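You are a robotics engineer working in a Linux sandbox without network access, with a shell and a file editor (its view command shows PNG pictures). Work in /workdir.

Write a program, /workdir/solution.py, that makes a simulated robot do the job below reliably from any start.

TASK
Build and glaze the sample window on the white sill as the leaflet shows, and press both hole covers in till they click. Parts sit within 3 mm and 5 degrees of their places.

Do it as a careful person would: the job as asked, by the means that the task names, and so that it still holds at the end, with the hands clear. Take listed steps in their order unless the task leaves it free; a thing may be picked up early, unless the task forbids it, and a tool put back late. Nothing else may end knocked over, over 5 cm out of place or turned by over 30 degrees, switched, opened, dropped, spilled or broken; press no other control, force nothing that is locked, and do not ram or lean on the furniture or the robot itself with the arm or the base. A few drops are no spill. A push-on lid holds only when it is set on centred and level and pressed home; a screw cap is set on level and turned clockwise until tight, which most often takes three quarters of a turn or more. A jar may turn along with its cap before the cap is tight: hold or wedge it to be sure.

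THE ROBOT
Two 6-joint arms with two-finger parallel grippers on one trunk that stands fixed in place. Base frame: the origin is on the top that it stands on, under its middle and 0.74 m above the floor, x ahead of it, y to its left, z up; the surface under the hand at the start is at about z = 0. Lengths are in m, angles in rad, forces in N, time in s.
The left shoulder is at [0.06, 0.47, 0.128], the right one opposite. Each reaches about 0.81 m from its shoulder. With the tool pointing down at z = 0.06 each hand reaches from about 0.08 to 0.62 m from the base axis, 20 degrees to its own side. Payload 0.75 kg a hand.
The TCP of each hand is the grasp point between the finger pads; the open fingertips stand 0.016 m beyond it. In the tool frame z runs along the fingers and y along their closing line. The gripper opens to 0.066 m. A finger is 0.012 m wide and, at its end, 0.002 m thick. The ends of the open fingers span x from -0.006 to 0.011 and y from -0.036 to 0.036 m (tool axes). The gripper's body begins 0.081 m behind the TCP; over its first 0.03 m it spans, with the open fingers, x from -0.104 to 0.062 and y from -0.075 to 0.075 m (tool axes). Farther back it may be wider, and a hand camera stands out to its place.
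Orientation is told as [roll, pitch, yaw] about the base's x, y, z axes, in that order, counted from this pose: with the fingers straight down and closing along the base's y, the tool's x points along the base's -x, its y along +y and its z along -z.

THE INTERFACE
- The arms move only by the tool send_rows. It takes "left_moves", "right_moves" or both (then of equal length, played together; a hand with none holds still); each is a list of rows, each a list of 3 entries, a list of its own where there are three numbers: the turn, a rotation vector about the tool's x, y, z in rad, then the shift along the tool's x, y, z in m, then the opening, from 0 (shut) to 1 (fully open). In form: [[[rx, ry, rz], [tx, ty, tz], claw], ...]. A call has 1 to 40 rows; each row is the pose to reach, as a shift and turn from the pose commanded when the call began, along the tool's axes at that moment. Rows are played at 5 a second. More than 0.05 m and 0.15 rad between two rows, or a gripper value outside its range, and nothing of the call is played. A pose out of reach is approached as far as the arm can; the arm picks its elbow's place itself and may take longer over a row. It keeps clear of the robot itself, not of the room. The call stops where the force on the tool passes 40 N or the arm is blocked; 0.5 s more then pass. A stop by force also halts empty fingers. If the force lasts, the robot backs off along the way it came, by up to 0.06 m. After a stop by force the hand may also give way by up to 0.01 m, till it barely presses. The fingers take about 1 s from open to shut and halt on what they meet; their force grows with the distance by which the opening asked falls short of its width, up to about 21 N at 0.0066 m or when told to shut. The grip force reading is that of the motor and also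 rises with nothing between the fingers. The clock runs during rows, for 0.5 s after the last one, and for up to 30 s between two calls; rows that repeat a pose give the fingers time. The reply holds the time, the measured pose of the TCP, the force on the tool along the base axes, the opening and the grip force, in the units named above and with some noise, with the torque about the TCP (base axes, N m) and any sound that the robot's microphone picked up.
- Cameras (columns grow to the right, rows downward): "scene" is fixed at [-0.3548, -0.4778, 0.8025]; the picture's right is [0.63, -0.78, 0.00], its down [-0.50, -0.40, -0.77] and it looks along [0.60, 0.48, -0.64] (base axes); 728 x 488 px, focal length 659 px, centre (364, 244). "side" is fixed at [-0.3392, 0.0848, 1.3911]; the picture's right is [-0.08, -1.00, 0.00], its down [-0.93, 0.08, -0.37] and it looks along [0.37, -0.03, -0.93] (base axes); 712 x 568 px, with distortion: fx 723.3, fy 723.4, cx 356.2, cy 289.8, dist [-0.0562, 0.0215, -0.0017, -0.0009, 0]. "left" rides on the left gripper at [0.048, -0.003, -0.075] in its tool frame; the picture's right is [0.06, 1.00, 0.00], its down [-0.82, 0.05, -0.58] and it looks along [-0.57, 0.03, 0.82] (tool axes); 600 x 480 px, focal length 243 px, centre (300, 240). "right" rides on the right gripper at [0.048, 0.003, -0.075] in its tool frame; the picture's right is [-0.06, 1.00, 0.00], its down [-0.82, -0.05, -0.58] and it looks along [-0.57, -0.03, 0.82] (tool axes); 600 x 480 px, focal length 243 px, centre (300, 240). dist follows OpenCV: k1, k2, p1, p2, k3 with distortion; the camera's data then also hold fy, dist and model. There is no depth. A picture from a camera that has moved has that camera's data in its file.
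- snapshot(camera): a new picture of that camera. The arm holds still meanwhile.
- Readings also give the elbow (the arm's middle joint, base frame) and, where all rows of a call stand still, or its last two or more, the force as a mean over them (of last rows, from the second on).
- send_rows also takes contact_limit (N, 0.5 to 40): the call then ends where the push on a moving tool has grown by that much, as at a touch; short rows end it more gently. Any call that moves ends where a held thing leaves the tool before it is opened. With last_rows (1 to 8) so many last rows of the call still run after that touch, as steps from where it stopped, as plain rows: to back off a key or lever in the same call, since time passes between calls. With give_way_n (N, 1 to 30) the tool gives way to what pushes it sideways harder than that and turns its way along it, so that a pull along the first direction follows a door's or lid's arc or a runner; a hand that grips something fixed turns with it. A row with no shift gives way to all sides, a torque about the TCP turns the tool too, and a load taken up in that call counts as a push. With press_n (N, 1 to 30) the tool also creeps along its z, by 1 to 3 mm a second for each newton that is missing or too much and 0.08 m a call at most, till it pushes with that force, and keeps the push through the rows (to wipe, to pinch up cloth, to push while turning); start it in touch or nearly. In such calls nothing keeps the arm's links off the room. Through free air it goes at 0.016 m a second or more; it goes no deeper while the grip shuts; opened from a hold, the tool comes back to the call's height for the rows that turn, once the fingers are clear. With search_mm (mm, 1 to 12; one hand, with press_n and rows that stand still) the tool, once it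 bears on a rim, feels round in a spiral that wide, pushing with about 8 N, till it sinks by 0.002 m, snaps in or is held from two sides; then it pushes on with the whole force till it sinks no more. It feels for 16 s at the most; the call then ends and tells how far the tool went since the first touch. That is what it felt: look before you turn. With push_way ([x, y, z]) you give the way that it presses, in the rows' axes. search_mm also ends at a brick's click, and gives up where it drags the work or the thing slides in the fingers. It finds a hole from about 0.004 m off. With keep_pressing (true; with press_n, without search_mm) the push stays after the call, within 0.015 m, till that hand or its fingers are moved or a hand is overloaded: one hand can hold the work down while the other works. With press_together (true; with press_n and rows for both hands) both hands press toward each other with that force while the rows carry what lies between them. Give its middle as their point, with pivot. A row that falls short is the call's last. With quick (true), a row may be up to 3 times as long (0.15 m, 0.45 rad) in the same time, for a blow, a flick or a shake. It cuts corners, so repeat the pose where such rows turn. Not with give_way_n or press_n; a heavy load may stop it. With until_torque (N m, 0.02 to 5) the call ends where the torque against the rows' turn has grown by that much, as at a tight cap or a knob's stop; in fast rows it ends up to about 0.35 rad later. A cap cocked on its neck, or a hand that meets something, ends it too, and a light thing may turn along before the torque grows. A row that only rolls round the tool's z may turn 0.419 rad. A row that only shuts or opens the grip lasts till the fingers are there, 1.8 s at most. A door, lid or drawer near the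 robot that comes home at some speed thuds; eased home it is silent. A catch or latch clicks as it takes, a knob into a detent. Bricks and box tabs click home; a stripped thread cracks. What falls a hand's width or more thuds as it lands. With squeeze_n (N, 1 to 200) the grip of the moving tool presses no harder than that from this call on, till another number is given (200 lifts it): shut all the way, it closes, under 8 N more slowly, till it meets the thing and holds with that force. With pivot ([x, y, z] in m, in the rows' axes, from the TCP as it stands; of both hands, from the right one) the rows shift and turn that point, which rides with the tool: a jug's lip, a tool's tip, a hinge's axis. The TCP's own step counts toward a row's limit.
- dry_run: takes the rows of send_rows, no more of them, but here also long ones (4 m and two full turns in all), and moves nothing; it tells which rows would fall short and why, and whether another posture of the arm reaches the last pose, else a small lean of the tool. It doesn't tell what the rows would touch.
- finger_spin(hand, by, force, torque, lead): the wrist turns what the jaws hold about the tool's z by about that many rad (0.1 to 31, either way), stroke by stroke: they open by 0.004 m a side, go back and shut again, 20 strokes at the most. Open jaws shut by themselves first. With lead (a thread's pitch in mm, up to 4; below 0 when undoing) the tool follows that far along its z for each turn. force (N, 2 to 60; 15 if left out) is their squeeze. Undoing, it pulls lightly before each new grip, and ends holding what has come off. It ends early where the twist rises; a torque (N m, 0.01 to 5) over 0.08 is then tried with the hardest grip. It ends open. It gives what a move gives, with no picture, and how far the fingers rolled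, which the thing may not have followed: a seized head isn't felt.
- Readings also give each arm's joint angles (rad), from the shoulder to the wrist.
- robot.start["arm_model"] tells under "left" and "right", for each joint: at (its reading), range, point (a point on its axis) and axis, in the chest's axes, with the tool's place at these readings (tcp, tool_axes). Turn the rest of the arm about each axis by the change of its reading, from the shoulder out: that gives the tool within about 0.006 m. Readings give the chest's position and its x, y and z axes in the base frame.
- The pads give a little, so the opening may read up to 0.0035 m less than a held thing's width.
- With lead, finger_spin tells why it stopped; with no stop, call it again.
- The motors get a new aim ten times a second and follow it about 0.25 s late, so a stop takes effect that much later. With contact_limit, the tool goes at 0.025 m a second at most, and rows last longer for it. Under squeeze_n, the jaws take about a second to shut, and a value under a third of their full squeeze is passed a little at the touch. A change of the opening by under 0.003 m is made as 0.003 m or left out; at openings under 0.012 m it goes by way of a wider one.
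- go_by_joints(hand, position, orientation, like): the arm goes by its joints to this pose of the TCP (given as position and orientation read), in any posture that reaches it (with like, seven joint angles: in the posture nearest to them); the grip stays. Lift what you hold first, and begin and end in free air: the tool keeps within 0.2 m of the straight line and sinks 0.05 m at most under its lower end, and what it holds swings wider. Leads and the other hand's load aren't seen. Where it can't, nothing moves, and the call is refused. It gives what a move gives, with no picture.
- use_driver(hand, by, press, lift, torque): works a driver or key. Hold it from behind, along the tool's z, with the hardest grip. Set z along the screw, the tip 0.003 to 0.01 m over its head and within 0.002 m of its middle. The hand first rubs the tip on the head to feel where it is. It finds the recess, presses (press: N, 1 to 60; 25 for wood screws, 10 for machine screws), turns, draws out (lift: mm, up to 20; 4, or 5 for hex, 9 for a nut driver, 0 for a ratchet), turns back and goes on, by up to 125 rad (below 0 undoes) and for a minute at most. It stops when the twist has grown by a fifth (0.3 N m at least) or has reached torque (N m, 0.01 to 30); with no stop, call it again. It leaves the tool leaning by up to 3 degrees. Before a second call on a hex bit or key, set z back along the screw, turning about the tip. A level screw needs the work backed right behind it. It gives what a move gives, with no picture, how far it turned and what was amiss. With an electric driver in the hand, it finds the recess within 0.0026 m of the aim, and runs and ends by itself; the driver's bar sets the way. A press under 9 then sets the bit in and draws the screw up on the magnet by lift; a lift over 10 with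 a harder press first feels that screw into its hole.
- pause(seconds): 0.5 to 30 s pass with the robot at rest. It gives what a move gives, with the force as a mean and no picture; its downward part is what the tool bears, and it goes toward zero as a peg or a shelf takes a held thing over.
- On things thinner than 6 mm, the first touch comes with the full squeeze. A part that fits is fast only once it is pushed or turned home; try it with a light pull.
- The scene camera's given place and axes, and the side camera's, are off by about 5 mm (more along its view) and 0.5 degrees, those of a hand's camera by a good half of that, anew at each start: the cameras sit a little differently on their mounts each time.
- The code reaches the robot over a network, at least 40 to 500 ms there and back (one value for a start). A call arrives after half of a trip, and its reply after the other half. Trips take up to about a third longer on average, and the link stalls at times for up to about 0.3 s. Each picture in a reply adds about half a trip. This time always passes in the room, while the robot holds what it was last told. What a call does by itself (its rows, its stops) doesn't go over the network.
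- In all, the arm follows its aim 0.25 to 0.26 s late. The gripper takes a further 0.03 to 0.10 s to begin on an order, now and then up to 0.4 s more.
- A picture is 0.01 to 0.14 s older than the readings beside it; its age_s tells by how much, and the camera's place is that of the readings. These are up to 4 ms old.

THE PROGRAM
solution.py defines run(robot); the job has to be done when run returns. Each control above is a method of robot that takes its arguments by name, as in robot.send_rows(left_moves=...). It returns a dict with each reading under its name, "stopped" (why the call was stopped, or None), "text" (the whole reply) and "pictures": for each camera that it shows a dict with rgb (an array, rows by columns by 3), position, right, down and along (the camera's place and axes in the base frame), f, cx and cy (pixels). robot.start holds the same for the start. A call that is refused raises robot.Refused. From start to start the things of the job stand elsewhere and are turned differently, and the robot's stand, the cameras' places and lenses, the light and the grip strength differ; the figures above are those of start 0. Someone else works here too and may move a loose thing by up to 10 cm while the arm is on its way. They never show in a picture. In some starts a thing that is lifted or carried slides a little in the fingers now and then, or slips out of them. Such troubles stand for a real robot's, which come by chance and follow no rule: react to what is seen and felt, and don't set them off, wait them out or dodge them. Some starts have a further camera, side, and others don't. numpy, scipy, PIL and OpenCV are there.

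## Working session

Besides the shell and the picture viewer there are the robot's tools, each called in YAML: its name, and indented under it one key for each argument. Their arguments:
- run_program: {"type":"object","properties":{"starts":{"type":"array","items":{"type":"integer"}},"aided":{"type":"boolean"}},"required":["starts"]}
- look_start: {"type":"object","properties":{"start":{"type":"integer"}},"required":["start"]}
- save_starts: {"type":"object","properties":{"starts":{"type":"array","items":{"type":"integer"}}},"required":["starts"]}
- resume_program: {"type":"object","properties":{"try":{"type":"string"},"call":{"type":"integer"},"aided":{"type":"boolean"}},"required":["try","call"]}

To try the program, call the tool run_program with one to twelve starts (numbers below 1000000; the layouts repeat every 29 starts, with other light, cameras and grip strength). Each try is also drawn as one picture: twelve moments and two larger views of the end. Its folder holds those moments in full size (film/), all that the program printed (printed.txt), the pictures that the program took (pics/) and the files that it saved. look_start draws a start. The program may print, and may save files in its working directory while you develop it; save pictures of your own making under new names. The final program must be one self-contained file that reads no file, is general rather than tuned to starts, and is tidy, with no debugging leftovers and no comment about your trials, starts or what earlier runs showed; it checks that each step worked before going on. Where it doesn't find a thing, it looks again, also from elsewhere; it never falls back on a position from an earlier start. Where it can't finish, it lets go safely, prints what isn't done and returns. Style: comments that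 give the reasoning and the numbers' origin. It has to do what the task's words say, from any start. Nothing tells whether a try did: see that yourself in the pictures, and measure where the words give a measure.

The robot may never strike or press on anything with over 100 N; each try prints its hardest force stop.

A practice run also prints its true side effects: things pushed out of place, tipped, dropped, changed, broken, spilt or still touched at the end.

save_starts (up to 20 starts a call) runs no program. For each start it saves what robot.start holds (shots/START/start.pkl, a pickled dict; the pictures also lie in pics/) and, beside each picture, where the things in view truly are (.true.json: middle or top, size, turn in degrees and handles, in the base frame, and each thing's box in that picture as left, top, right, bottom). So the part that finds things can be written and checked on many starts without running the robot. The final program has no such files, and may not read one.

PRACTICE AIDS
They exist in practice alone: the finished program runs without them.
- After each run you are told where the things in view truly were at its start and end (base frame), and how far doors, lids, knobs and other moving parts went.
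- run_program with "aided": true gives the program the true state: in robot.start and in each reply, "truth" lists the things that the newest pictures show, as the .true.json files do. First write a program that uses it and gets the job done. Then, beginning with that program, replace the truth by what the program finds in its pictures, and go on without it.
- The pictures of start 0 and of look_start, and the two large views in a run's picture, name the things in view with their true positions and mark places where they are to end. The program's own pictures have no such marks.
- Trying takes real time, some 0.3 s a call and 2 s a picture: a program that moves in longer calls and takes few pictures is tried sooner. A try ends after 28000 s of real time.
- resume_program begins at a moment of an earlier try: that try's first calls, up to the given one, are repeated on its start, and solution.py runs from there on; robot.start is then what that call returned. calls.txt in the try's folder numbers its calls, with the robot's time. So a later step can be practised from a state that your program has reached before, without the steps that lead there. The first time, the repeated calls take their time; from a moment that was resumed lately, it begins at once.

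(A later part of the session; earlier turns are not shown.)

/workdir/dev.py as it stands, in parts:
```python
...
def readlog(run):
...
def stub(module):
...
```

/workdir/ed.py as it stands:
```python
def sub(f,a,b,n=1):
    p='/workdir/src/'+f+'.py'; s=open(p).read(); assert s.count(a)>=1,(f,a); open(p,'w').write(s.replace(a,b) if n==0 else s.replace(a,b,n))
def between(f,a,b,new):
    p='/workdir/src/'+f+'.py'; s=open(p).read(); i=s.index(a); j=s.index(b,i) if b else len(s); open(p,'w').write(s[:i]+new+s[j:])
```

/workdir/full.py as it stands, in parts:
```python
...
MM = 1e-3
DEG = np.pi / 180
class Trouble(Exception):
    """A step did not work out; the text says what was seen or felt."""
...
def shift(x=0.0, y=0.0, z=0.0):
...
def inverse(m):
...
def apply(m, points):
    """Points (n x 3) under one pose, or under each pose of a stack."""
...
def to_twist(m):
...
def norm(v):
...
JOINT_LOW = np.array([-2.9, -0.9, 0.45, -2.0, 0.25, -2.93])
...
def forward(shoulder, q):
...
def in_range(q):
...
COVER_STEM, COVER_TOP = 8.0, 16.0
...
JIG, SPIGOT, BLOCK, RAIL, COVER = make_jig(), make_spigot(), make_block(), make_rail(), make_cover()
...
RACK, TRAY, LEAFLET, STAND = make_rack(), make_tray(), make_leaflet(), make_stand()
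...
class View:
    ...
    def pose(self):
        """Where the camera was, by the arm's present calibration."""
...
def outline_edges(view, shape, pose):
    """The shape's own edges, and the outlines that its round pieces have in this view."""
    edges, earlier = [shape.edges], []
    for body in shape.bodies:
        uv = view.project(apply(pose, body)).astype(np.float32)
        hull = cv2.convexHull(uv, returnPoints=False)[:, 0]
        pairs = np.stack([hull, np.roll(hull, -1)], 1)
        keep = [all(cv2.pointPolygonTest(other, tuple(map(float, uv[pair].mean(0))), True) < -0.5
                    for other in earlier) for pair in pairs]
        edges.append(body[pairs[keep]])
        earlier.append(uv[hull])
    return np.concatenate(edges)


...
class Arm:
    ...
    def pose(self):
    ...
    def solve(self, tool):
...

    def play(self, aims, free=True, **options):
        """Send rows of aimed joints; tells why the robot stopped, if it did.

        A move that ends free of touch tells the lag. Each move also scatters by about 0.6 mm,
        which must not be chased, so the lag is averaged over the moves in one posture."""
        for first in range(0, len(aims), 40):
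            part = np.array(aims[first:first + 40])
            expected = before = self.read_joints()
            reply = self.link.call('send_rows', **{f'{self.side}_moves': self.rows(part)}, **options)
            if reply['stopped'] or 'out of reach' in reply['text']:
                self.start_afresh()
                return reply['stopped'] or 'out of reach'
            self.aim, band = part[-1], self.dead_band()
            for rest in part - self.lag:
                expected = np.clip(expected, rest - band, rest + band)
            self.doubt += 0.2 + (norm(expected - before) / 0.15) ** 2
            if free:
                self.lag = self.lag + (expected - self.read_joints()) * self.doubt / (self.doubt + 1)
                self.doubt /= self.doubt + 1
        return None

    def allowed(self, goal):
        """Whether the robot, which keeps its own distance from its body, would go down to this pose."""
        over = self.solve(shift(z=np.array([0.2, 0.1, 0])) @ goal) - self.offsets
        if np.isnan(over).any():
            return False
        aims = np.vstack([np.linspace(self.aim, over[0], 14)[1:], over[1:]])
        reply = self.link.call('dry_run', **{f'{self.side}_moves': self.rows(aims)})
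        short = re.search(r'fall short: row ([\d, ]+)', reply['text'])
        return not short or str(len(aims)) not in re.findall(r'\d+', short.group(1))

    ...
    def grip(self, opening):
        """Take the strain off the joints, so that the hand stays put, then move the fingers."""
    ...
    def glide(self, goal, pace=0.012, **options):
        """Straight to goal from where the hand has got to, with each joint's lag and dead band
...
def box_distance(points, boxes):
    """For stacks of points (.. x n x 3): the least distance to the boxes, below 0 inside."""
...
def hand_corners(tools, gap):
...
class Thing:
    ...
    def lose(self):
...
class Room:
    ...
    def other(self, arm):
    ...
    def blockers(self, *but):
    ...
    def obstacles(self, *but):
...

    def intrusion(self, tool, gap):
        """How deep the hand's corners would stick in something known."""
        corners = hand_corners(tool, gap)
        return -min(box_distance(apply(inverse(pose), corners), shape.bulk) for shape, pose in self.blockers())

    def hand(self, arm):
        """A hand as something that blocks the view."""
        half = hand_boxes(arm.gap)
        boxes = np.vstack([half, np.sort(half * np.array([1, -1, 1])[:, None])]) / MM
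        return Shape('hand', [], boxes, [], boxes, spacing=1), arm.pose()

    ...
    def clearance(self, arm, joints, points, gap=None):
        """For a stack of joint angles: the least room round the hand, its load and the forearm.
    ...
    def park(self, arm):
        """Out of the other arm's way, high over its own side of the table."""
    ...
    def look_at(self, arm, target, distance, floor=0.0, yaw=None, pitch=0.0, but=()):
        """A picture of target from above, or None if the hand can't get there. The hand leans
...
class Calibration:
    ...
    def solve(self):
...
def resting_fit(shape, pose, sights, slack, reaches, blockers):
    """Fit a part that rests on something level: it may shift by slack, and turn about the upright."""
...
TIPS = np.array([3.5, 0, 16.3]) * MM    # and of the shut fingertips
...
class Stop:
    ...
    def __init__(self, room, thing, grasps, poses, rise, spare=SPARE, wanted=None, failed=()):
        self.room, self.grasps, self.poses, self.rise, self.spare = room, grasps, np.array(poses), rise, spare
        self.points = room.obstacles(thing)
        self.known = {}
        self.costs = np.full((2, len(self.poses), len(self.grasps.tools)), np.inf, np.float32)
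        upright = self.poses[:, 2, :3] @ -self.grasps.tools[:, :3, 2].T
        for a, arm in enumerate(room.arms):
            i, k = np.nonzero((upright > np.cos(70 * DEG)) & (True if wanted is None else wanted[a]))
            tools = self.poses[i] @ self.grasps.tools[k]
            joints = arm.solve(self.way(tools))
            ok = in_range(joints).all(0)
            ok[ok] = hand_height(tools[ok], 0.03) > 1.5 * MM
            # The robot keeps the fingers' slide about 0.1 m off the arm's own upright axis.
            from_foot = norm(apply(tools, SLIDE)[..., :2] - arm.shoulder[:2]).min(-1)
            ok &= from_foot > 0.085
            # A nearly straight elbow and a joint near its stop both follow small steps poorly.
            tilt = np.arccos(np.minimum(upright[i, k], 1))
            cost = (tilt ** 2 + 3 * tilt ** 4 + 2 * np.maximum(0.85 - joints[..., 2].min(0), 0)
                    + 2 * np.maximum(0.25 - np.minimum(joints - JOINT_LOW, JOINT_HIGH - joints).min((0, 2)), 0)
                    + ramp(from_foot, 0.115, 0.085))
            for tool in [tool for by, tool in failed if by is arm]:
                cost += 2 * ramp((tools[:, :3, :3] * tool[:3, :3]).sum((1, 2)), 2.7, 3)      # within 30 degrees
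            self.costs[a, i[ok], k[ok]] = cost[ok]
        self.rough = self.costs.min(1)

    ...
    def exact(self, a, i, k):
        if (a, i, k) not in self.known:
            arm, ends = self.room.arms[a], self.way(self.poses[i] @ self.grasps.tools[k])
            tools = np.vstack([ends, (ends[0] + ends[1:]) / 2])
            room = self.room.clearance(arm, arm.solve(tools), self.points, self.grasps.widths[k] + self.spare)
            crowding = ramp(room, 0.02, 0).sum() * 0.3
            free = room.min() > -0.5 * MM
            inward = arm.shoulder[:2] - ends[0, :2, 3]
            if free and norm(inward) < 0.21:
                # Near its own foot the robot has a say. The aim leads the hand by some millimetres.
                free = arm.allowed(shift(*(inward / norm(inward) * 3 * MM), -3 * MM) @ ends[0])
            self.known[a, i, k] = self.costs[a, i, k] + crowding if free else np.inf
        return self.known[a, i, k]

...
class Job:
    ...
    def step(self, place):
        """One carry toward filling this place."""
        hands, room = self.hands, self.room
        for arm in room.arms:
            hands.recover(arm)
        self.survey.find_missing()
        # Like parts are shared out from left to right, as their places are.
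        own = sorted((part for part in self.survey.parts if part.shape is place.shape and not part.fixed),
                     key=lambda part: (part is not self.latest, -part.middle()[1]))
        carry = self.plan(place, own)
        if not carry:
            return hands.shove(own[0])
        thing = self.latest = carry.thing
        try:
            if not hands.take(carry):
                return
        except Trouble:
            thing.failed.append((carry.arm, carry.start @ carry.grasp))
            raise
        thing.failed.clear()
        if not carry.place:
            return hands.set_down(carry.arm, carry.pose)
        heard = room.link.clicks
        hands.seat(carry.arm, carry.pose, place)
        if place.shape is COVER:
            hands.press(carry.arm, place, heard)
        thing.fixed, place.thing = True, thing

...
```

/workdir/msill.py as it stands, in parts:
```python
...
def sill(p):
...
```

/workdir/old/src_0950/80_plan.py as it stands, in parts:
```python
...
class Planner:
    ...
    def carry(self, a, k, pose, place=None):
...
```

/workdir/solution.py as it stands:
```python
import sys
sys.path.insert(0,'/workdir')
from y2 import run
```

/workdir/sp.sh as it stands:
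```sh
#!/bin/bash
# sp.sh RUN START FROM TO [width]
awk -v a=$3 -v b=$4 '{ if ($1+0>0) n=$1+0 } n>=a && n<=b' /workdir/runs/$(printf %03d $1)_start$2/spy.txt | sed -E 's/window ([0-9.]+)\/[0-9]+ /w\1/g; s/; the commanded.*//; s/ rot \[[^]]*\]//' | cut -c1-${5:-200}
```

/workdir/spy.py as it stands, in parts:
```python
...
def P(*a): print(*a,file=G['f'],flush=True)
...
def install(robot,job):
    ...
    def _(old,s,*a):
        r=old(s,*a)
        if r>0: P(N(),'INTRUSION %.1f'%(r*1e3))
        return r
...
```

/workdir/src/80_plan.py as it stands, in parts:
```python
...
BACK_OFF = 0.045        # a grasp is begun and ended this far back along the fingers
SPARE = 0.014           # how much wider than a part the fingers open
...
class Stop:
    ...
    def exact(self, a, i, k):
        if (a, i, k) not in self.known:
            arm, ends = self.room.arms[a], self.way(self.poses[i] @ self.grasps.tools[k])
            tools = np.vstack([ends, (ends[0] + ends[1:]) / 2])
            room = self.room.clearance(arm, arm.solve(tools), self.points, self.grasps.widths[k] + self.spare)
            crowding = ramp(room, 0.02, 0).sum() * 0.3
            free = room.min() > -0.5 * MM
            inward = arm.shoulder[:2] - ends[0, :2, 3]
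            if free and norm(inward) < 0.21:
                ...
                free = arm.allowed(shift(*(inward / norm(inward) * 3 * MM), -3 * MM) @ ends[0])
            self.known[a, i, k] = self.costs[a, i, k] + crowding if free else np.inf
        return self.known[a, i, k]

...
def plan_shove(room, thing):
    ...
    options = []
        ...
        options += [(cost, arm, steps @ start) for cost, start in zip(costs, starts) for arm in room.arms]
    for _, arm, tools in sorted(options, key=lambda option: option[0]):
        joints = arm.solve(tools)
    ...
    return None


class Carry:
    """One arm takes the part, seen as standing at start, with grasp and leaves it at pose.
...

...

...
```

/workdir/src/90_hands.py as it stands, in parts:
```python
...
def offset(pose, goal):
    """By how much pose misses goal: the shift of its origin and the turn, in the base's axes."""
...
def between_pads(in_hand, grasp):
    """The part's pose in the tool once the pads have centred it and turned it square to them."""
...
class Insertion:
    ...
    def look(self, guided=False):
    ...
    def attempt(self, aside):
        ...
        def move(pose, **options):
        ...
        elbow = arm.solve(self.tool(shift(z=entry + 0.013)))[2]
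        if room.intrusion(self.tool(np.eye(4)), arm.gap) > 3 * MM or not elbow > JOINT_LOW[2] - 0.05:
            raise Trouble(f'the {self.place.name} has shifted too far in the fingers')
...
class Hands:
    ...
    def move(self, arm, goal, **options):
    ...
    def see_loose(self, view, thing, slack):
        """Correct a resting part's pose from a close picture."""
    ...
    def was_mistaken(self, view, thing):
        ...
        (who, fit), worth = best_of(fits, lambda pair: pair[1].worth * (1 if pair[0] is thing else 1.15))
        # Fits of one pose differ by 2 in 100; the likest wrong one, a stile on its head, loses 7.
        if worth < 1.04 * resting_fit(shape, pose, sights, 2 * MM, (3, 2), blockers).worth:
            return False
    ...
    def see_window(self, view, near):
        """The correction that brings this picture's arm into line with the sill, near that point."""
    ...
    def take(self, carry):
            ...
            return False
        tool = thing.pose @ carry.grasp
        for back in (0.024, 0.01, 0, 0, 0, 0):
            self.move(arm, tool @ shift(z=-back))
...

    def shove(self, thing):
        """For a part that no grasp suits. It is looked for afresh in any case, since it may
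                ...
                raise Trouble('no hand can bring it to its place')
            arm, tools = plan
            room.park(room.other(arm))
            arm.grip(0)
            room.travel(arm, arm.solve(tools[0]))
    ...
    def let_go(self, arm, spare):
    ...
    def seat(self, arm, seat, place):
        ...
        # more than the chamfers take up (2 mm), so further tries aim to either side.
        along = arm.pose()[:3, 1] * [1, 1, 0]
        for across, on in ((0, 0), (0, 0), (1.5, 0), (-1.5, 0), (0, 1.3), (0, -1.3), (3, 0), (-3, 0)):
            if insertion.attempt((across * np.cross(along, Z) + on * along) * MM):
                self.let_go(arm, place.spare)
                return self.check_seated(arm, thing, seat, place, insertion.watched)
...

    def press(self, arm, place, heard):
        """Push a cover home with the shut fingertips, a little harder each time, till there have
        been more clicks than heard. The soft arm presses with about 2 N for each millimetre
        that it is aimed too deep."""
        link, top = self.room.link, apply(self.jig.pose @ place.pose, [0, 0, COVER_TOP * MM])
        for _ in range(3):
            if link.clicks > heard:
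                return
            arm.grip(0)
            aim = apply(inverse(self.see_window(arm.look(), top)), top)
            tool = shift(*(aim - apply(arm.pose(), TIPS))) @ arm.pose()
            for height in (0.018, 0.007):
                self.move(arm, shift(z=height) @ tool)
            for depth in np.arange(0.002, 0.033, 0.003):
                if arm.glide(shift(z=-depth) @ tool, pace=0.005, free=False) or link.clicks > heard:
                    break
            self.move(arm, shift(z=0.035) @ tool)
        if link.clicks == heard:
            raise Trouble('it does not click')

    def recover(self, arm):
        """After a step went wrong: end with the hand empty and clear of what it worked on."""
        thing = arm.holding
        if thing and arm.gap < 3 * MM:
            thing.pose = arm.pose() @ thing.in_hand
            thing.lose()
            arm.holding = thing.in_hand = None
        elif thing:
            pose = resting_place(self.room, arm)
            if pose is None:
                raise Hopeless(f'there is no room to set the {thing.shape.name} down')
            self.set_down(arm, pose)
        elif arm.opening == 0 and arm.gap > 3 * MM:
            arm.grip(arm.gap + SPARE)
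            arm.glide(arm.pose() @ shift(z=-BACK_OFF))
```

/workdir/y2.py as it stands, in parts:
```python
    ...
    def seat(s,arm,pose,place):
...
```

```bash
cd /workdir; export OMP_NUM_THREADS=1; python - <<'E'
from ed import *
sub('30_vision',"    for body in shape.bodies:\n","    for body in sorted(shape.bodies, key=lambda corners: norm(apply(pose, corners.mean(0)))):\n")
sub('30_vision','''and the outlines that its round pieces have in this view."""''','''and the outlines that its round pieces have in this view,
    where a nearer one doesn't hide them."""''')
sub('50_room','''    def intrusion(self, tool, gap):''','''    def intrusion(self, tool, gap, *but):''')
sub('50_room','''        return -min(box_distance(apply(inverse(pose), corners), shape.bulk) for shape, pose in self.blockers())''','''        return -min(box_distance(apply(inverse(pose), corners), shape.bulk) for shape, pose in self.blockers(*but))''')
sub('80_plan',"        self.points = room.obstacles(thing)\n        self.known = {}","        self.thing, self.points = thing, room.obstacles(thing)\n        self.known = {}")
sub('80_plan',"            free = room.min() > -0.5 * MM\n","""            # A fingertip's corner fits between the points that stand for a thing, so that is checked apart.
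            free = room.min() > -0.5 * MM and self.room.intrusion(ends[0], self.grasps.widths[k], self.thing) < MM
""")
sub('90_hands',"""        if room.intrusion(self.tool(np.eye(4)), arm.gap) > 3 * MM or not elbow > JOINT_LOW[2] - 0.05:""","""        if room.intrusion(self.seat @ inverse(self.thing.in_hand), arm.gap) > 3.5 * MM or not elbow > JOINT_LOW[2] - 0.05:""")
# rows never too long
sub('40_arm',"""        for first in range(0, len(aims), 40):
            part = np.array(aims[first:first + 40])
""","""        aims = self.in_steps(aims)
        for first in range(0, len(aims), 40):
            part = aims[first:first + 40]
""")
sub('40_arm',"""    def play(self, aims""","""    def in_steps(self, aims):
        \"\"\"The aims, with more in between where a row would be longer than the robot allows
        (0.05 m, 0.15 rad): after a hard push the last aim lies far from where the hand is.\"\"\"
        path = np.vstack([self.aim, aims])
        poses = forward(self.shoulder, path)
        steps = to_twist(inverse(poses[:-1]) @ poses[1:])
        counts = np.maximum(norm(steps[:, :3]) / 0.045, norm(steps[:, 3:]) / 0.14).astype(int) + 1
        return np.vstack([np.linspace(a, b, count + 1)[1:] for a, b, count in zip(path, path[1:], counts)])

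    def play(self, aims""")
between('90_hands','    def press(self','    def recover(','''    def press(self, arm, place, heard):
        """Push a cover home with the shut fingertips, a little harder each time, till there have
        been more clicks than heard. The soft arm presses with about 2 N for each millimetre
        that it is aimed too deep, but a slanting hand with less than half of that."""
        room, top = self.room, apply(self.jig.pose @ place.pose, [0, 0, COVER_TOP * MM])
        for attempt in range(3):
            if room.link.clicks > heard:
                return
            if attempt or arm.pose()[2, 2] > -np.cos(30 * DEG):
                arm = min(room.arms, key=lambda some: norm(some.shoulder - top))
                room.park(room.other(arm))
                if not room.look_at(arm, top, 0.16 + 0.02 * attempt, but=room.things):
                    continue
            arm.grip(0)
            aim = apply(inverse(self.see_window(arm.look(), top)), top)
            tool = shift(*(aim - apply(arm.pose(), TIPS))) @ arm.pose()
            for height in (0.018, 0.007):
                self.move(arm, shift(z=height) @ tool)
            for depth in np.arange(0.002, 0.033, 0.003):
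                if arm.glide(shift(z=-depth) @ tool, pace=0.005, free=False) or room.link.clicks > heard:
                    break
            self.move(arm, shift(z=0.035) @ tool)
        if room.link.clicks == heard:
            raise Trouble('it does not click')

    def fit_cover(self, arm, seat, place):
        """Once a cover has clicked it is home, whatever goes wrong after that. It must not be
        pulled at again, since the rail would come up with it."""
        link, thing, heard = self.room.link, arm.holding, self.room.link.clicks
        try:
            self.seat(arm, seat, place)
            self.press(arm, place, heard)
        except Trouble:
            if link.clicks == heard:
                raise
            if arm.holding:
                self.let_go(arm, place.spare)
        thing.pose = seat

''')
sub('90_hands',"""        along = arm.pose()[:3, 1] * [1, 1, 0]
""","""        along, heard = arm.pose()[:3, 1] * [1, 1, 0], self.room.link.clicks
""")
sub('90_hands',"""            if insertion.attempt((across * np.cross(along, Z) + on * along) * MM):
""","""            is_in = insertion.attempt((across * np.cross(along, Z) + on * along) * MM)
            if is_in or (thing.shape is COVER and self.room.link.clicks > heard):
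""")
sub('95_job',"""        heard = room.link.clicks
        hands.seat(carry.arm, carry.pose, place)
        if place.shape is COVER:
            hands.press(carry.arm, place, heard)
""","""        (hands.fit_cover if place.shape is COVER else hands.seat)(carry.arm, carry.pose, place)
""")
E
sed -i "s/    def _(old,s,\*a):\n        r=old(s,\*a)\n        if r>0/X/" spy.py
python - <<'E'
s=open('/workdir/spy.py').read()
s=s.replace("if r>0: P(N(),'INTRUSION","if r>0 and len(a)==2: P(N(),'INTRUSION")
open('/workdir/spy.py','w').write(s)
E
cat y1.py y2.py drops.json from.json; ls runs/037_start14/*.pkl | tr '\n' ' '
```

```text
import spy,dev,full,sys,os,json
FROM=json.load(open('/workdir/from.json'))
def run(robot):
    if FROM:
        robot=dev.Logged(robot,n=int(FROM[-7:-4]),limit=2500,seconds=2400); job=dev.restore(FROM,robot,full)
    else:
        robot=dev.Logged(robot,limit=1500,seconds=2400); job=full.Job(robot)
    spy.install(robot,job)
    try: job.run()
    finally: sys.stdout.flush()
# practice driver: opens the fingers once on the way, to exercise the recovery
import spy,dev,full,sys,os,json,numpy as np
from full import *
PLAN=json.load(open('/workdir/drops.json'))
def run(robot):
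    robot=dev.Logged(robot,limit=2200,seconds=3600); job=full.Job(robot)
    spy.install(robot,job)
    rng=np.random.default_rng(int(abs(robot.start['left_position'][0]*1e5+robot.start['right_position'][1]*1e4))+PLAN['seed'])
    kinds=rng.choice(PLAN['kinds'],PLAN['count'],replace=False)
    drops={rng.choice([p.name for p in job.places if k in p.name]) for k in kinds}
    old=Hands.seat
    def seat(s,arm,pose,place):
        if place.name in drops:
            drops.discard(place.name)
            route=s.room.route(arm,arm.solve(shift(z=place.entry+.03)@pose@inverse(arm.holding.in_hand)))
            if route is None: return old(s,arm,pose,place)
            path=densely(route,.02); T=forward(arm.shoulder,path)[:,:3,3]; gone=np.r_[0,np.cumsum(norm(np.diff(T,axis=0)))]
            k=min(np.searchsorted(gone,rng.uniform(*PLAN['gone'])),len(path)-1)
            arm.follow(path[1:k+1]); spy.P(robot.n,'LET FALL',place.name,(arm.pose()[:3,3]*1e3).round()); arm.opening=FULL_GAP; arm.play([arm.aim],free=False); arm.grip(0); raise Trouble('let fall')
        return old(s,arm,pose,place)
    Hands.seat=seat
    try: job.run()
    finally: sys.stdout.flush()
{"seed":2,"kinds":["stile","block","cover","mullion","spigot"],"count":3,"gone":[0.04,0.25]}
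null
runs/037_start14/log.pkl runs/037_start14/s056.pkl runs/037_start14/s074.pkl runs/037_start14/s098.pkl runs/037_start14/s121.pkl runs/037_start14/s123.pkl runs/037_start14/s145.pkl runs/037_start14/s175.pkl runs/037_start14/s197.pkl runs/037_start14/s219.pkl runs/037_start14/s242.pkl runs/037_start14/s260.pkl runs/037_start14/s274.pkl runs/037_start14/s306.pkl runs/037_start14/s331.pkl runs/037_start14/s345.pkl runs/037_start14/s376.pkl runs/037_start14/s410.pkl runs/037_start14/s447.pkl runs/037_start14/s450.pkl runs/037_start14/s478.pkl runs/037_start14/s509.pkl runs/037_start14/s537.pkl runs/037_start14/s587.pkl runs/037_start14/s656.pkl runs/037_start14/s682.pkl runs/037_start14/s734.pkl runs/037_start14/s737.pkl runs/037_start14/s739.pkl runs/037_start14/s753.pkl runs/037_start14/s767.pkl runs/037_start14/s811.pkl runs/037_start14/s831.pkl runs/037_start14/survey.pkl 
```

```bash
cd /workdir; export OMP_NUM_THREADS=1; python - <<'E'
from ed import *
sub('90_hands',"        if worth < 1.04 * resting_fit(shape, pose, sights, 2 * MM, (3, 2), blockers).worth:","        if worth < 1.04 * resting_fit(shape, pose, sights, 2 * MM, (3, 2), blockers).worth + 2:")
sub('90_hands',"# Fits of one pose differ by 2 in 100; the likest wrong one, a stile on its head, loses 7.","# Fits of one pose differ by 2 in 100 and a sample or two; the likest wrong one, a stile\n        # on its head, loses 7 in 100.")
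E
echo '"/workdir/runs/037_start14/s537.pkl"' > from.json; python -c "import dev; dev.stub('y1')"; python -c "import full"
```

```text
(no output)
```

resume_program:
  try: "037_start14"
  call: 537
  aided: true

```text
start 14: the program ran to its end; ended at 1356 s after 503 calls; force stops 0; side effects: none; picture: runs/038_start14/film.png
truly, at the start (base frame, m): frame spigot middle [0.28, -0.163, 0.023], turned 84.0 degrees; white window stile middle [0.473, -0.339, 0.052], turned -132.0 degrees; frame spigot middle [0.476, -0.188, 0.023], turned -5.0 degrees; white window mullion middle [0.044, -0.281, 0.052], turned -132.0 degrees; frame spigot middle [0.362, -0.381, 0.023], turned 147.0 degrees; white window stile middle [0.428, -0.184, 0.052], turned -120.0 degrees; blue setting block middle [0.259, 0.339, 0.009], turned 83.0 degrees; blue setting block middle [0.102, 0.203, 0.009], turned 179.0 degrees; blue setting block middle [0.459, 0.194, 0.009], turned -132.0 degrees; blue setting block middle [0.164, 0.124, 0.009], turned -27.0 degrees; green tinted pane middle [0.371, 0.365, 0.055], turned -90.0 degrees; blue tinted pane middle [0.431, 0.365, 0.055], turned -90.0 degrees; white head rail middle [0.236, 0.084, 0.019], turned -84.0 degrees; black hole cover middle [0.437, -0.011, 0.008], turned 30.0 degrees; black hole cover middle [0.257, -0.4, 0.008], turned 86.0 degrees; leaflet middle [0.611, -0.001, 0.133], turned -90.0 degrees
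truly, at the end (base frame, m): frame spigot middle [0.341, 0.198, 0.043], turned -90.0 degrees; white window stile middle [0.341, -0.154, 0.092], turned 90.0 degrees; frame spigot middle [0.341, 0.02, 0.043], turned -90.0 degrees; white window mullion middle [0.341, 0.02, 0.092], turned 90.0 degrees; frame spigot middle [0.341, -0.158, 0.043], turned 90.0 degrees; white window stile middle [0.341, 0.193, 0.092], turned -90.0 degrees; blue setting block middle [0.342, 0.146, 0.044], turned 90.0 degrees; blue setting block middle [0.342, 0.071, 0.044], turned 90.0 degrees; blue setting block middle [0.341, -0.033, 0.044], turned -90.0 degrees; blue setting block middle [0.341, -0.107, 0.044], turned 90.0 degrees; green tinted pane middle [0.342, 0.109, 0.092], turned -90.0 degrees; blue tinted pane middle [0.342, -0.071, 0.092], turned 90.0 degrees; white head rail middle [0.341, 0.02, 0.148], turned -90.0 degrees; black hole cover middle [0.341, 0.198, 0.167], turned -165.0 degrees; black hole cover middle [0.132, -0.374, 0.008], turned -148.0 degrees
right hole cover: out of reach
right hole cover: out of reach
right hole cover: out of reach
right hole cover: out of reach
right hole cover: out of reach
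right hole cover: out of reach
right hole cover: out of reach
right hole cover: out of reach
right hole cover: out of reach
right hole cover: out of reach
right hole cover: out of reach
right hole cover: out of reach
Stopped: Hopeless('the right hole cover could not be seated')
Not done: right hole cover
```

```bash
cd /workdir; ./sp.sh 38 14 0 2000 200 | head -60; grep -c . runs/038_start14/spy.txt; grep PLAN runs/038_start14/spy.txt | cut -c1-170; python - <<'E'
import dev
L=dev.readlog('/workdir/runs/038_start14')
for i,(n,k,r) in enumerate(L[:70]):
    if n=='send_rows' and ('out of reach' in r.get('text','')): print(i+537,r['text'][:600])
E
```

```text
  538 r to [ 247. -400.  186.]  
  540 r to [ 274. -399.  187.]  
  542 r to [ 259. -408.  189.]  
543 search 3 views 1s: hole co [ 131 -371    9] up-1.0
543 fallen 0s same
  truth [0.133, -0.371, 0.008] yaw -145.0 tilt 180 [0.0, 0.016]
585 PLAN right hole cover right from [ 131. -371.    9.] tilt -45/-45 w 21 pad [0.0 0.0 5.0] cost 17.2 [ 154. -127.] (7s, t=16)
  586 r to [ 175. -354.   49.]  
  587 _loose hole c 0.76/35 [0.4 -1.3 0.0 0.0 -0.0 0.1] 
  588 r dz -15.6 miss [0.0 1.4 0.8] Fz 4  
  589 r dz -10.7 miss [-0.6 0.6 1.1] Fz 4  
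  590 r dz -8.2 miss [3.4 1.4 3.9] Fz 3  out of reach
590 TROUBLE out of reach
  truth [0.133, -0.371, 0.008] yaw -145.0 tilt 180 [0.0, 0.016]
636 NO PLAN right hole cover (10s)
  638 grip 0.0 -> 19.5 moved [-2.0 -0.5 -1.3] 
  639 r to [ 141. -370.   22.]  out of reach
639 TROUBLE out of reach
  truth [0.133, -0.371, 0.008] yaw -145.0 tilt 180 [0.0, 0.016]
  641 grip 33.5 -> 33.5 moved [-0.1 -0.1 0.0] 
  642 r dz 32.1 miss [-0.0 0.2 0.2] Fz -6  
  643 r to [ 164. -314.  172.]  
  645 r to [ 165. -323.  180.]  
  647 r to [ 175. -325.  176.]  
648 search 3 views 3s: hole co [ 130 -375    9] up-1.0
648 fallen 7s same
  truth [0.132, -0.374, 0.008] yaw -148.0 tilt 180 [0.0, 0.016]
677 NO PLAN right hole cover (8s)
  679 grip 0.0 -> 0.0 moved [-0.4 0.8 0.4] 
  680 r to [ 136. -371.   98.]  out of reach
680 TROUBLE out of reach
  truth [0.132, -0.374, 0.008] yaw -148.0 tilt 180 [0.0, 0.016]
  681 r to [ 164. -318.  174.]  
  683 r to [ 163. -326.  180.]  
  685 r to [ 174. -326.  176.]  
686 search 3 views 5s: hole co [ 130 -375    9] up-1.0
686 fallen 8s same
  truth [0.132, -0.374, 0.008] yaw -148.0 tilt 180 [0.0, 0.016]
718 NO PLAN right hole cover (10s)
  720 grip 0.0 -> 0.0 moved [1.0 1.2 0.7] 
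  721 r to [ 138. -371.   98.]  out of reach
721 TROUBLE out of reach
  truth [0.132, -0.374, 0.008] yaw -148.0 tilt 180 [0.0, 0.016]
  722 r to [ 164. -318.  174.]  
  724 r to [ 163. -326.  180.]  
  726 r to [ 174. -326.  176.]  
727 search 3 views 4s: hole co [ 130 -375    9] up-1.0
727 fallen 0s same
  truth [0.132, -0.374, 0.008] yaw -148.0 tilt 180 [0.0, 0.016]
758 NO PLAN right hole cover (7s)
  760 grip 0.0 -> 0.0 moved [0.7 1.2 0.8] 
  761 r to [ 137. -371.   97.]  out of reach
761 TROUBLE out of reach
  truth [0.132, -0.374, 0.008] yaw -148.0 tilt 180 [0.0, 0.016]
  762 r to [ 164. -319.  175.]  
  764 r to [ 163. -326.  180.]  
  766 r to [ 175. -327.  176.]  
767 search 3 views 3s: hole co [ 130 -375    9] up-1.0
767 fallen 0s same
  truth [0.132, -0.374, 0.008] yaw -148.0 tilt 180 [0.0, 0.016]
132
585 PLAN right hole cover right from [ 131. -371.    9.] tilt -45/-45 w 21 pad [0.0 0.0 5.0] cost 17.2 [ 154. -127.] (7s, t=16)
636 NO PLAN right hole cover (10s)
677 NO PLAN right hole cover (8s)
718 NO PLAN right hole cover (10s)
758 NO PLAN right hole cover (7s)
799 NO PLAN right hole cover (7s)
847 NO PLAN right hole cover (10s)
884 NO PLAN right hole cover (9s)
922 NO PLAN right hole cover (10s)
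959 NO PLAN right hole cover (9s)
995 NO PLAN right hole cover (9s)
1036 NO PLAN right hole cover (9s)
590 time: 977.7
left_position: [0.331, 0.454, 0.2896]
left_orientation: [-0.001, 0.038, -0.019]
left_contact_force: [0.3, -0.8, 1.1]
left_wrist_torque: [-0.06, 0.0, 0.02]
left_finger_gap: 0.0
left_gripper_force: 23.5
left_joint angles: [0.056, -0.248, 0.0, 1.63, 0.003, 1.796, 0.037]
left_elbow: [0.0441, 0.471, 0.4328]
right_position: [0.1428, -0.3654, 0.0177]
right_orientation: [0.039, 0.777, 0.417]
right_contact_force: [2.3, 0.7, 2.7]
right_wrist_torque: [-0.16, 0.18, 0.08]
right_finger_gap: 0.035
right_gripper_force: 0.1
right_joint angles: [0.627, 0.157, 0.0, 2.429, 0.188, 1.319, 0.103]
right_e
```

```bash
cd /workdir; export OMP_NUM_THREADS=1; python - <<'E'
from ed import *
sub('80_plan',"        self.thing, self.points = thing, room.obstacles(thing)\n        self.known = {}","        self.points = room.obstacles(thing)\n        self.known = {}")
between('80_plan',"            # A fingertip's corner fits","            self.known[a, i, k] = ","""            # A fingertip's corner fits between the points that stand for the window, so that is checked apart.
            free = (room.min() > -0.5 * MM and self.room.intrusion(ends[0], self.grasps.widths[k]) < MM
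                    and arm.allowed(ends[0]))
""")
between('50_room',"    def intrusion(","    def hand(self",'''    def intrusion(self, tool, gap):
        """How deep the hand's corners would stick in the sill or what is built on it."""
        corners = hand_corners(tool, gap)
        return -min(box_distance(apply(inverse(thing.pose), corners), thing.shape.bulk) for thing in self.things
                    if thing.fixed and thing.shape not in (STAND, LEAFLET, RACK, TRAY))

''')
sub('40_arm','''        """Whether the robot, which keeps its own distance from its body, would go down to this pose."""
        over = self.solve(shift(z=np.array([0.2, 0.1, 0])) @ goal) - self.offsets
''','''        """Whether the robot, which keeps its own distance from its foot, would go down to this
        pose. The aim leads the hand by some millimetres, so it is asked for a little more."""
        inward = self.shoulder[:2] - goal[:2, 3]
        if norm(inward) > 0.21:
            return True
        beyond = shift(*(inward / norm(inward) * 3 * MM), np.array([0.2, 0.1, -3 * MM]))
        over = self.solve(beyond @ goal) - self.offsets
''')
between('80_plan',"    for _, arm, tools in sorted(options","class Carry:","""    fresh = ((arm, tools) for _, arm, tools in sorted(options, key=lambda option: option[0])
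             if not any(by is arm and np.allclose(tool, tools[0], atol=0.2) for by, tool in thing.failed))
    clear = ((arm, tools) for arm, tools in fresh if in_range(arm.solve(tools)).all()
             and room.clearance(arm, arm.solve(tools), points, 0.0).min() > 0)
    return next(((arm, tools) for arm, tools in itertools.islice(clear, 60)
                 if arm.allowed(tools[1]) and arm.allowed(tools[3])), None)


""")
sub('90_hands',"""            arm, tools = plan
""","""            arm, tools = plan
            thing.failed.append((arm, tools[0]))    # if another shove is needed, this one was no good
""")
between('90_hands',"        tool = thing.pose @ carry.grasp\n","    def shove(",'''        try:
            self.close_on(carry)
        except Trouble:
            arm.grip(carry.width + SPARE)
            arm.glide(arm.pose() @ shift(z=-BACK_OFF))
            raise
        arm.holding, thing.grasp = thing, carry.grasp
        thing.in_hand = between_pads(inverse(arm.pose()) @ thing.pose, carry.grasp)
        self.move(arm, shift(z=carry.rise) @ arm.pose())
        return True

    def close_on(self, carry):
        arm, thing, tool = carry.arm, carry.thing, carry.thing.pose @ carry.grasp
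        for back in (0.024, 0.01, 0, 0, 0, 0):
            self.move(arm, tool @ shift(z=-back))
            # A stretched arm may overshoot, and a block leaves the fingertips only 1.5 mm over the sill.
            if back == 0 and (np.abs(offset(arm.pose(), tool)[:3]) < np.array([2.5, 2.5, 1.8]) * MM).all():
                break
        self.see_loose(arm.look(), thing, 2 * MM)
        arm.grip(0)
        # The pads give by up to 3.5 mm.
        if not -3.7 * MM < arm.gap - carry.width < 1.5 * MM:
            thing.lose()
            raise Trouble(f'the fingers did not close on the {thing.shape.name}')

''')
sub('90_hands',"""        elif arm.opening == 0 and arm.gap > 3 * MM:
            arm.grip(arm.gap + SPARE)
            arm.glide(arm.pose() @ shift(z=-BACK_OFF))
""","")
sub('90_hands','''"""After a step went wrong: end with the hand empty and clear of what it worked on."""''','''"""After a step went wrong: end with the hand empty."""''')
s=open('/workdir/spy.py').read()
s=s.replace("if r>0 and len(a)==2: P(N(),'INTRUSION","if r>0 and G['job'].room.arms[0].holding!=G['job'].room.arms[1].holding: P(N(),'INTRUSION")
open('/workdir/spy.py','w').write(s)
E
python -c "import dev; dev.stub('y1')"; python -c "import full"; sed -n '/    def exact/,/    def best/p' src/80_plan.py
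```

```text
    def exact(self, a, i, k):
        if (a, i, k) not in self.known:
            arm, ends = self.room.arms[a], self.way(self.poses[i] @ self.grasps.tools[k])
            tools = np.vstack([ends, (ends[0] + ends[1:]) / 2])
            room = self.room.clearance(arm, arm.solve(tools), self.points, self.grasps.widths[k] + self.spare)
            crowding = ramp(room, 0.02, 0).sum() * 0.3
            # A fingertip's corner fits between the points that stand for the window, so that is checked apart.
            free = (room.min() > -0.5 * MM and self.room.intrusion(ends[0], self.grasps.widths[k]) < MM
                    and arm.allowed(ends[0]))
            self.known[a, i, k] = self.costs[a, i, k] + crowding if free else np.inf
        return self.known[a, i, k]

    def best(self, a, k):
```

resume_program:
  try: "037_start14"
  call: 537
  aided: true

```text
start 14: the program ran to its end; ended at 1119 s after 137 calls; force stops 0; side effects: none; picture: runs/039_start14/film.png
truly, at the start (base frame, m): frame spigot middle [0.28, -0.163, 0.023], turned 84.0 degrees; white window stile middle [0.473, -0.339, 0.052], turned -132.0 degrees; frame spigot middle [0.476, -0.188, 0.023], turned -5.0 degrees; white window mullion middle [0.044, -0.281, 0.052], turned -132.0 degrees; frame spigot middle [0.362, -0.381, 0.023], turned 147.0 degrees; white window stile middle [0.428, -0.184, 0.052], turned -120.0 degrees; blue setting block middle [0.259, 0.339, 0.009], turned 83.0 degrees; blue setting block middle [0.102, 0.203, 0.009], turned 179.0 degrees; blue setting block middle [0.459, 0.194, 0.009], turned -132.0 degrees; blue setting block middle [0.164, 0.124, 0.009], turned -27.0 degrees; green tinted pane middle [0.371, 0.365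, 0.055], turned -90.0 degrees; blue tinted pane middle [0.431, 0.365, 0.055], turned -90.0 degrees; white head rail middle [0.236, 0.084, 0.019], turned -84.0 degrees; black hole cover middle [0.437, -0.011, 0.008], turned 30.0 degrees; black hole cover middle [0.257, -0.4, 0.008], turned 86.0 degrees; leaflet middle [0.611, -0.001, 0.133], turned -90.0 degrees
truly, at the end (base frame, m): white window stile middle [0.342, -0.154, 0.092], turned 90.0 degrees; white window mullion middle [0.341, 0.02, 0.092], turned 90.0 degrees; white window stile middle [0.341, 0.193, 0.092], turned -90.0 degrees; blue setting block middle [0.342, 0.146, 0.044], turned 90.0 degrees; blue setting block middle [0.342, 0.071, 0.044], turned 90.0 degrees; blue setting block middle [0.341, -0.033, 0.044], turned -90.0 degrees; blue setting block middle [0.341, -0.107, 0.044], turned 90.0 degrees; green tinted pane middle [0.342, 0.109, 0.092], turned -90.0 degrees; blue tinted pane middle [0.342, -0.071, 0.092], turned 90.0 degrees; white head rail middle [0.341, 0.02, 0.148], turned -90.0 degrees; black hole cover middle [0.341, 0.198, 0.167], turned -165.0 degrees; black hole cover middle [0.341, -0.158, 0.167], turned 14.0 degrees
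The window is built and both covers have clicked.
```

```bash
cd /workdir; echo null > from.json; python -c "import dev; dev.stub('y1')"; cp -r src old/src_040
```

```text
(no output)
```

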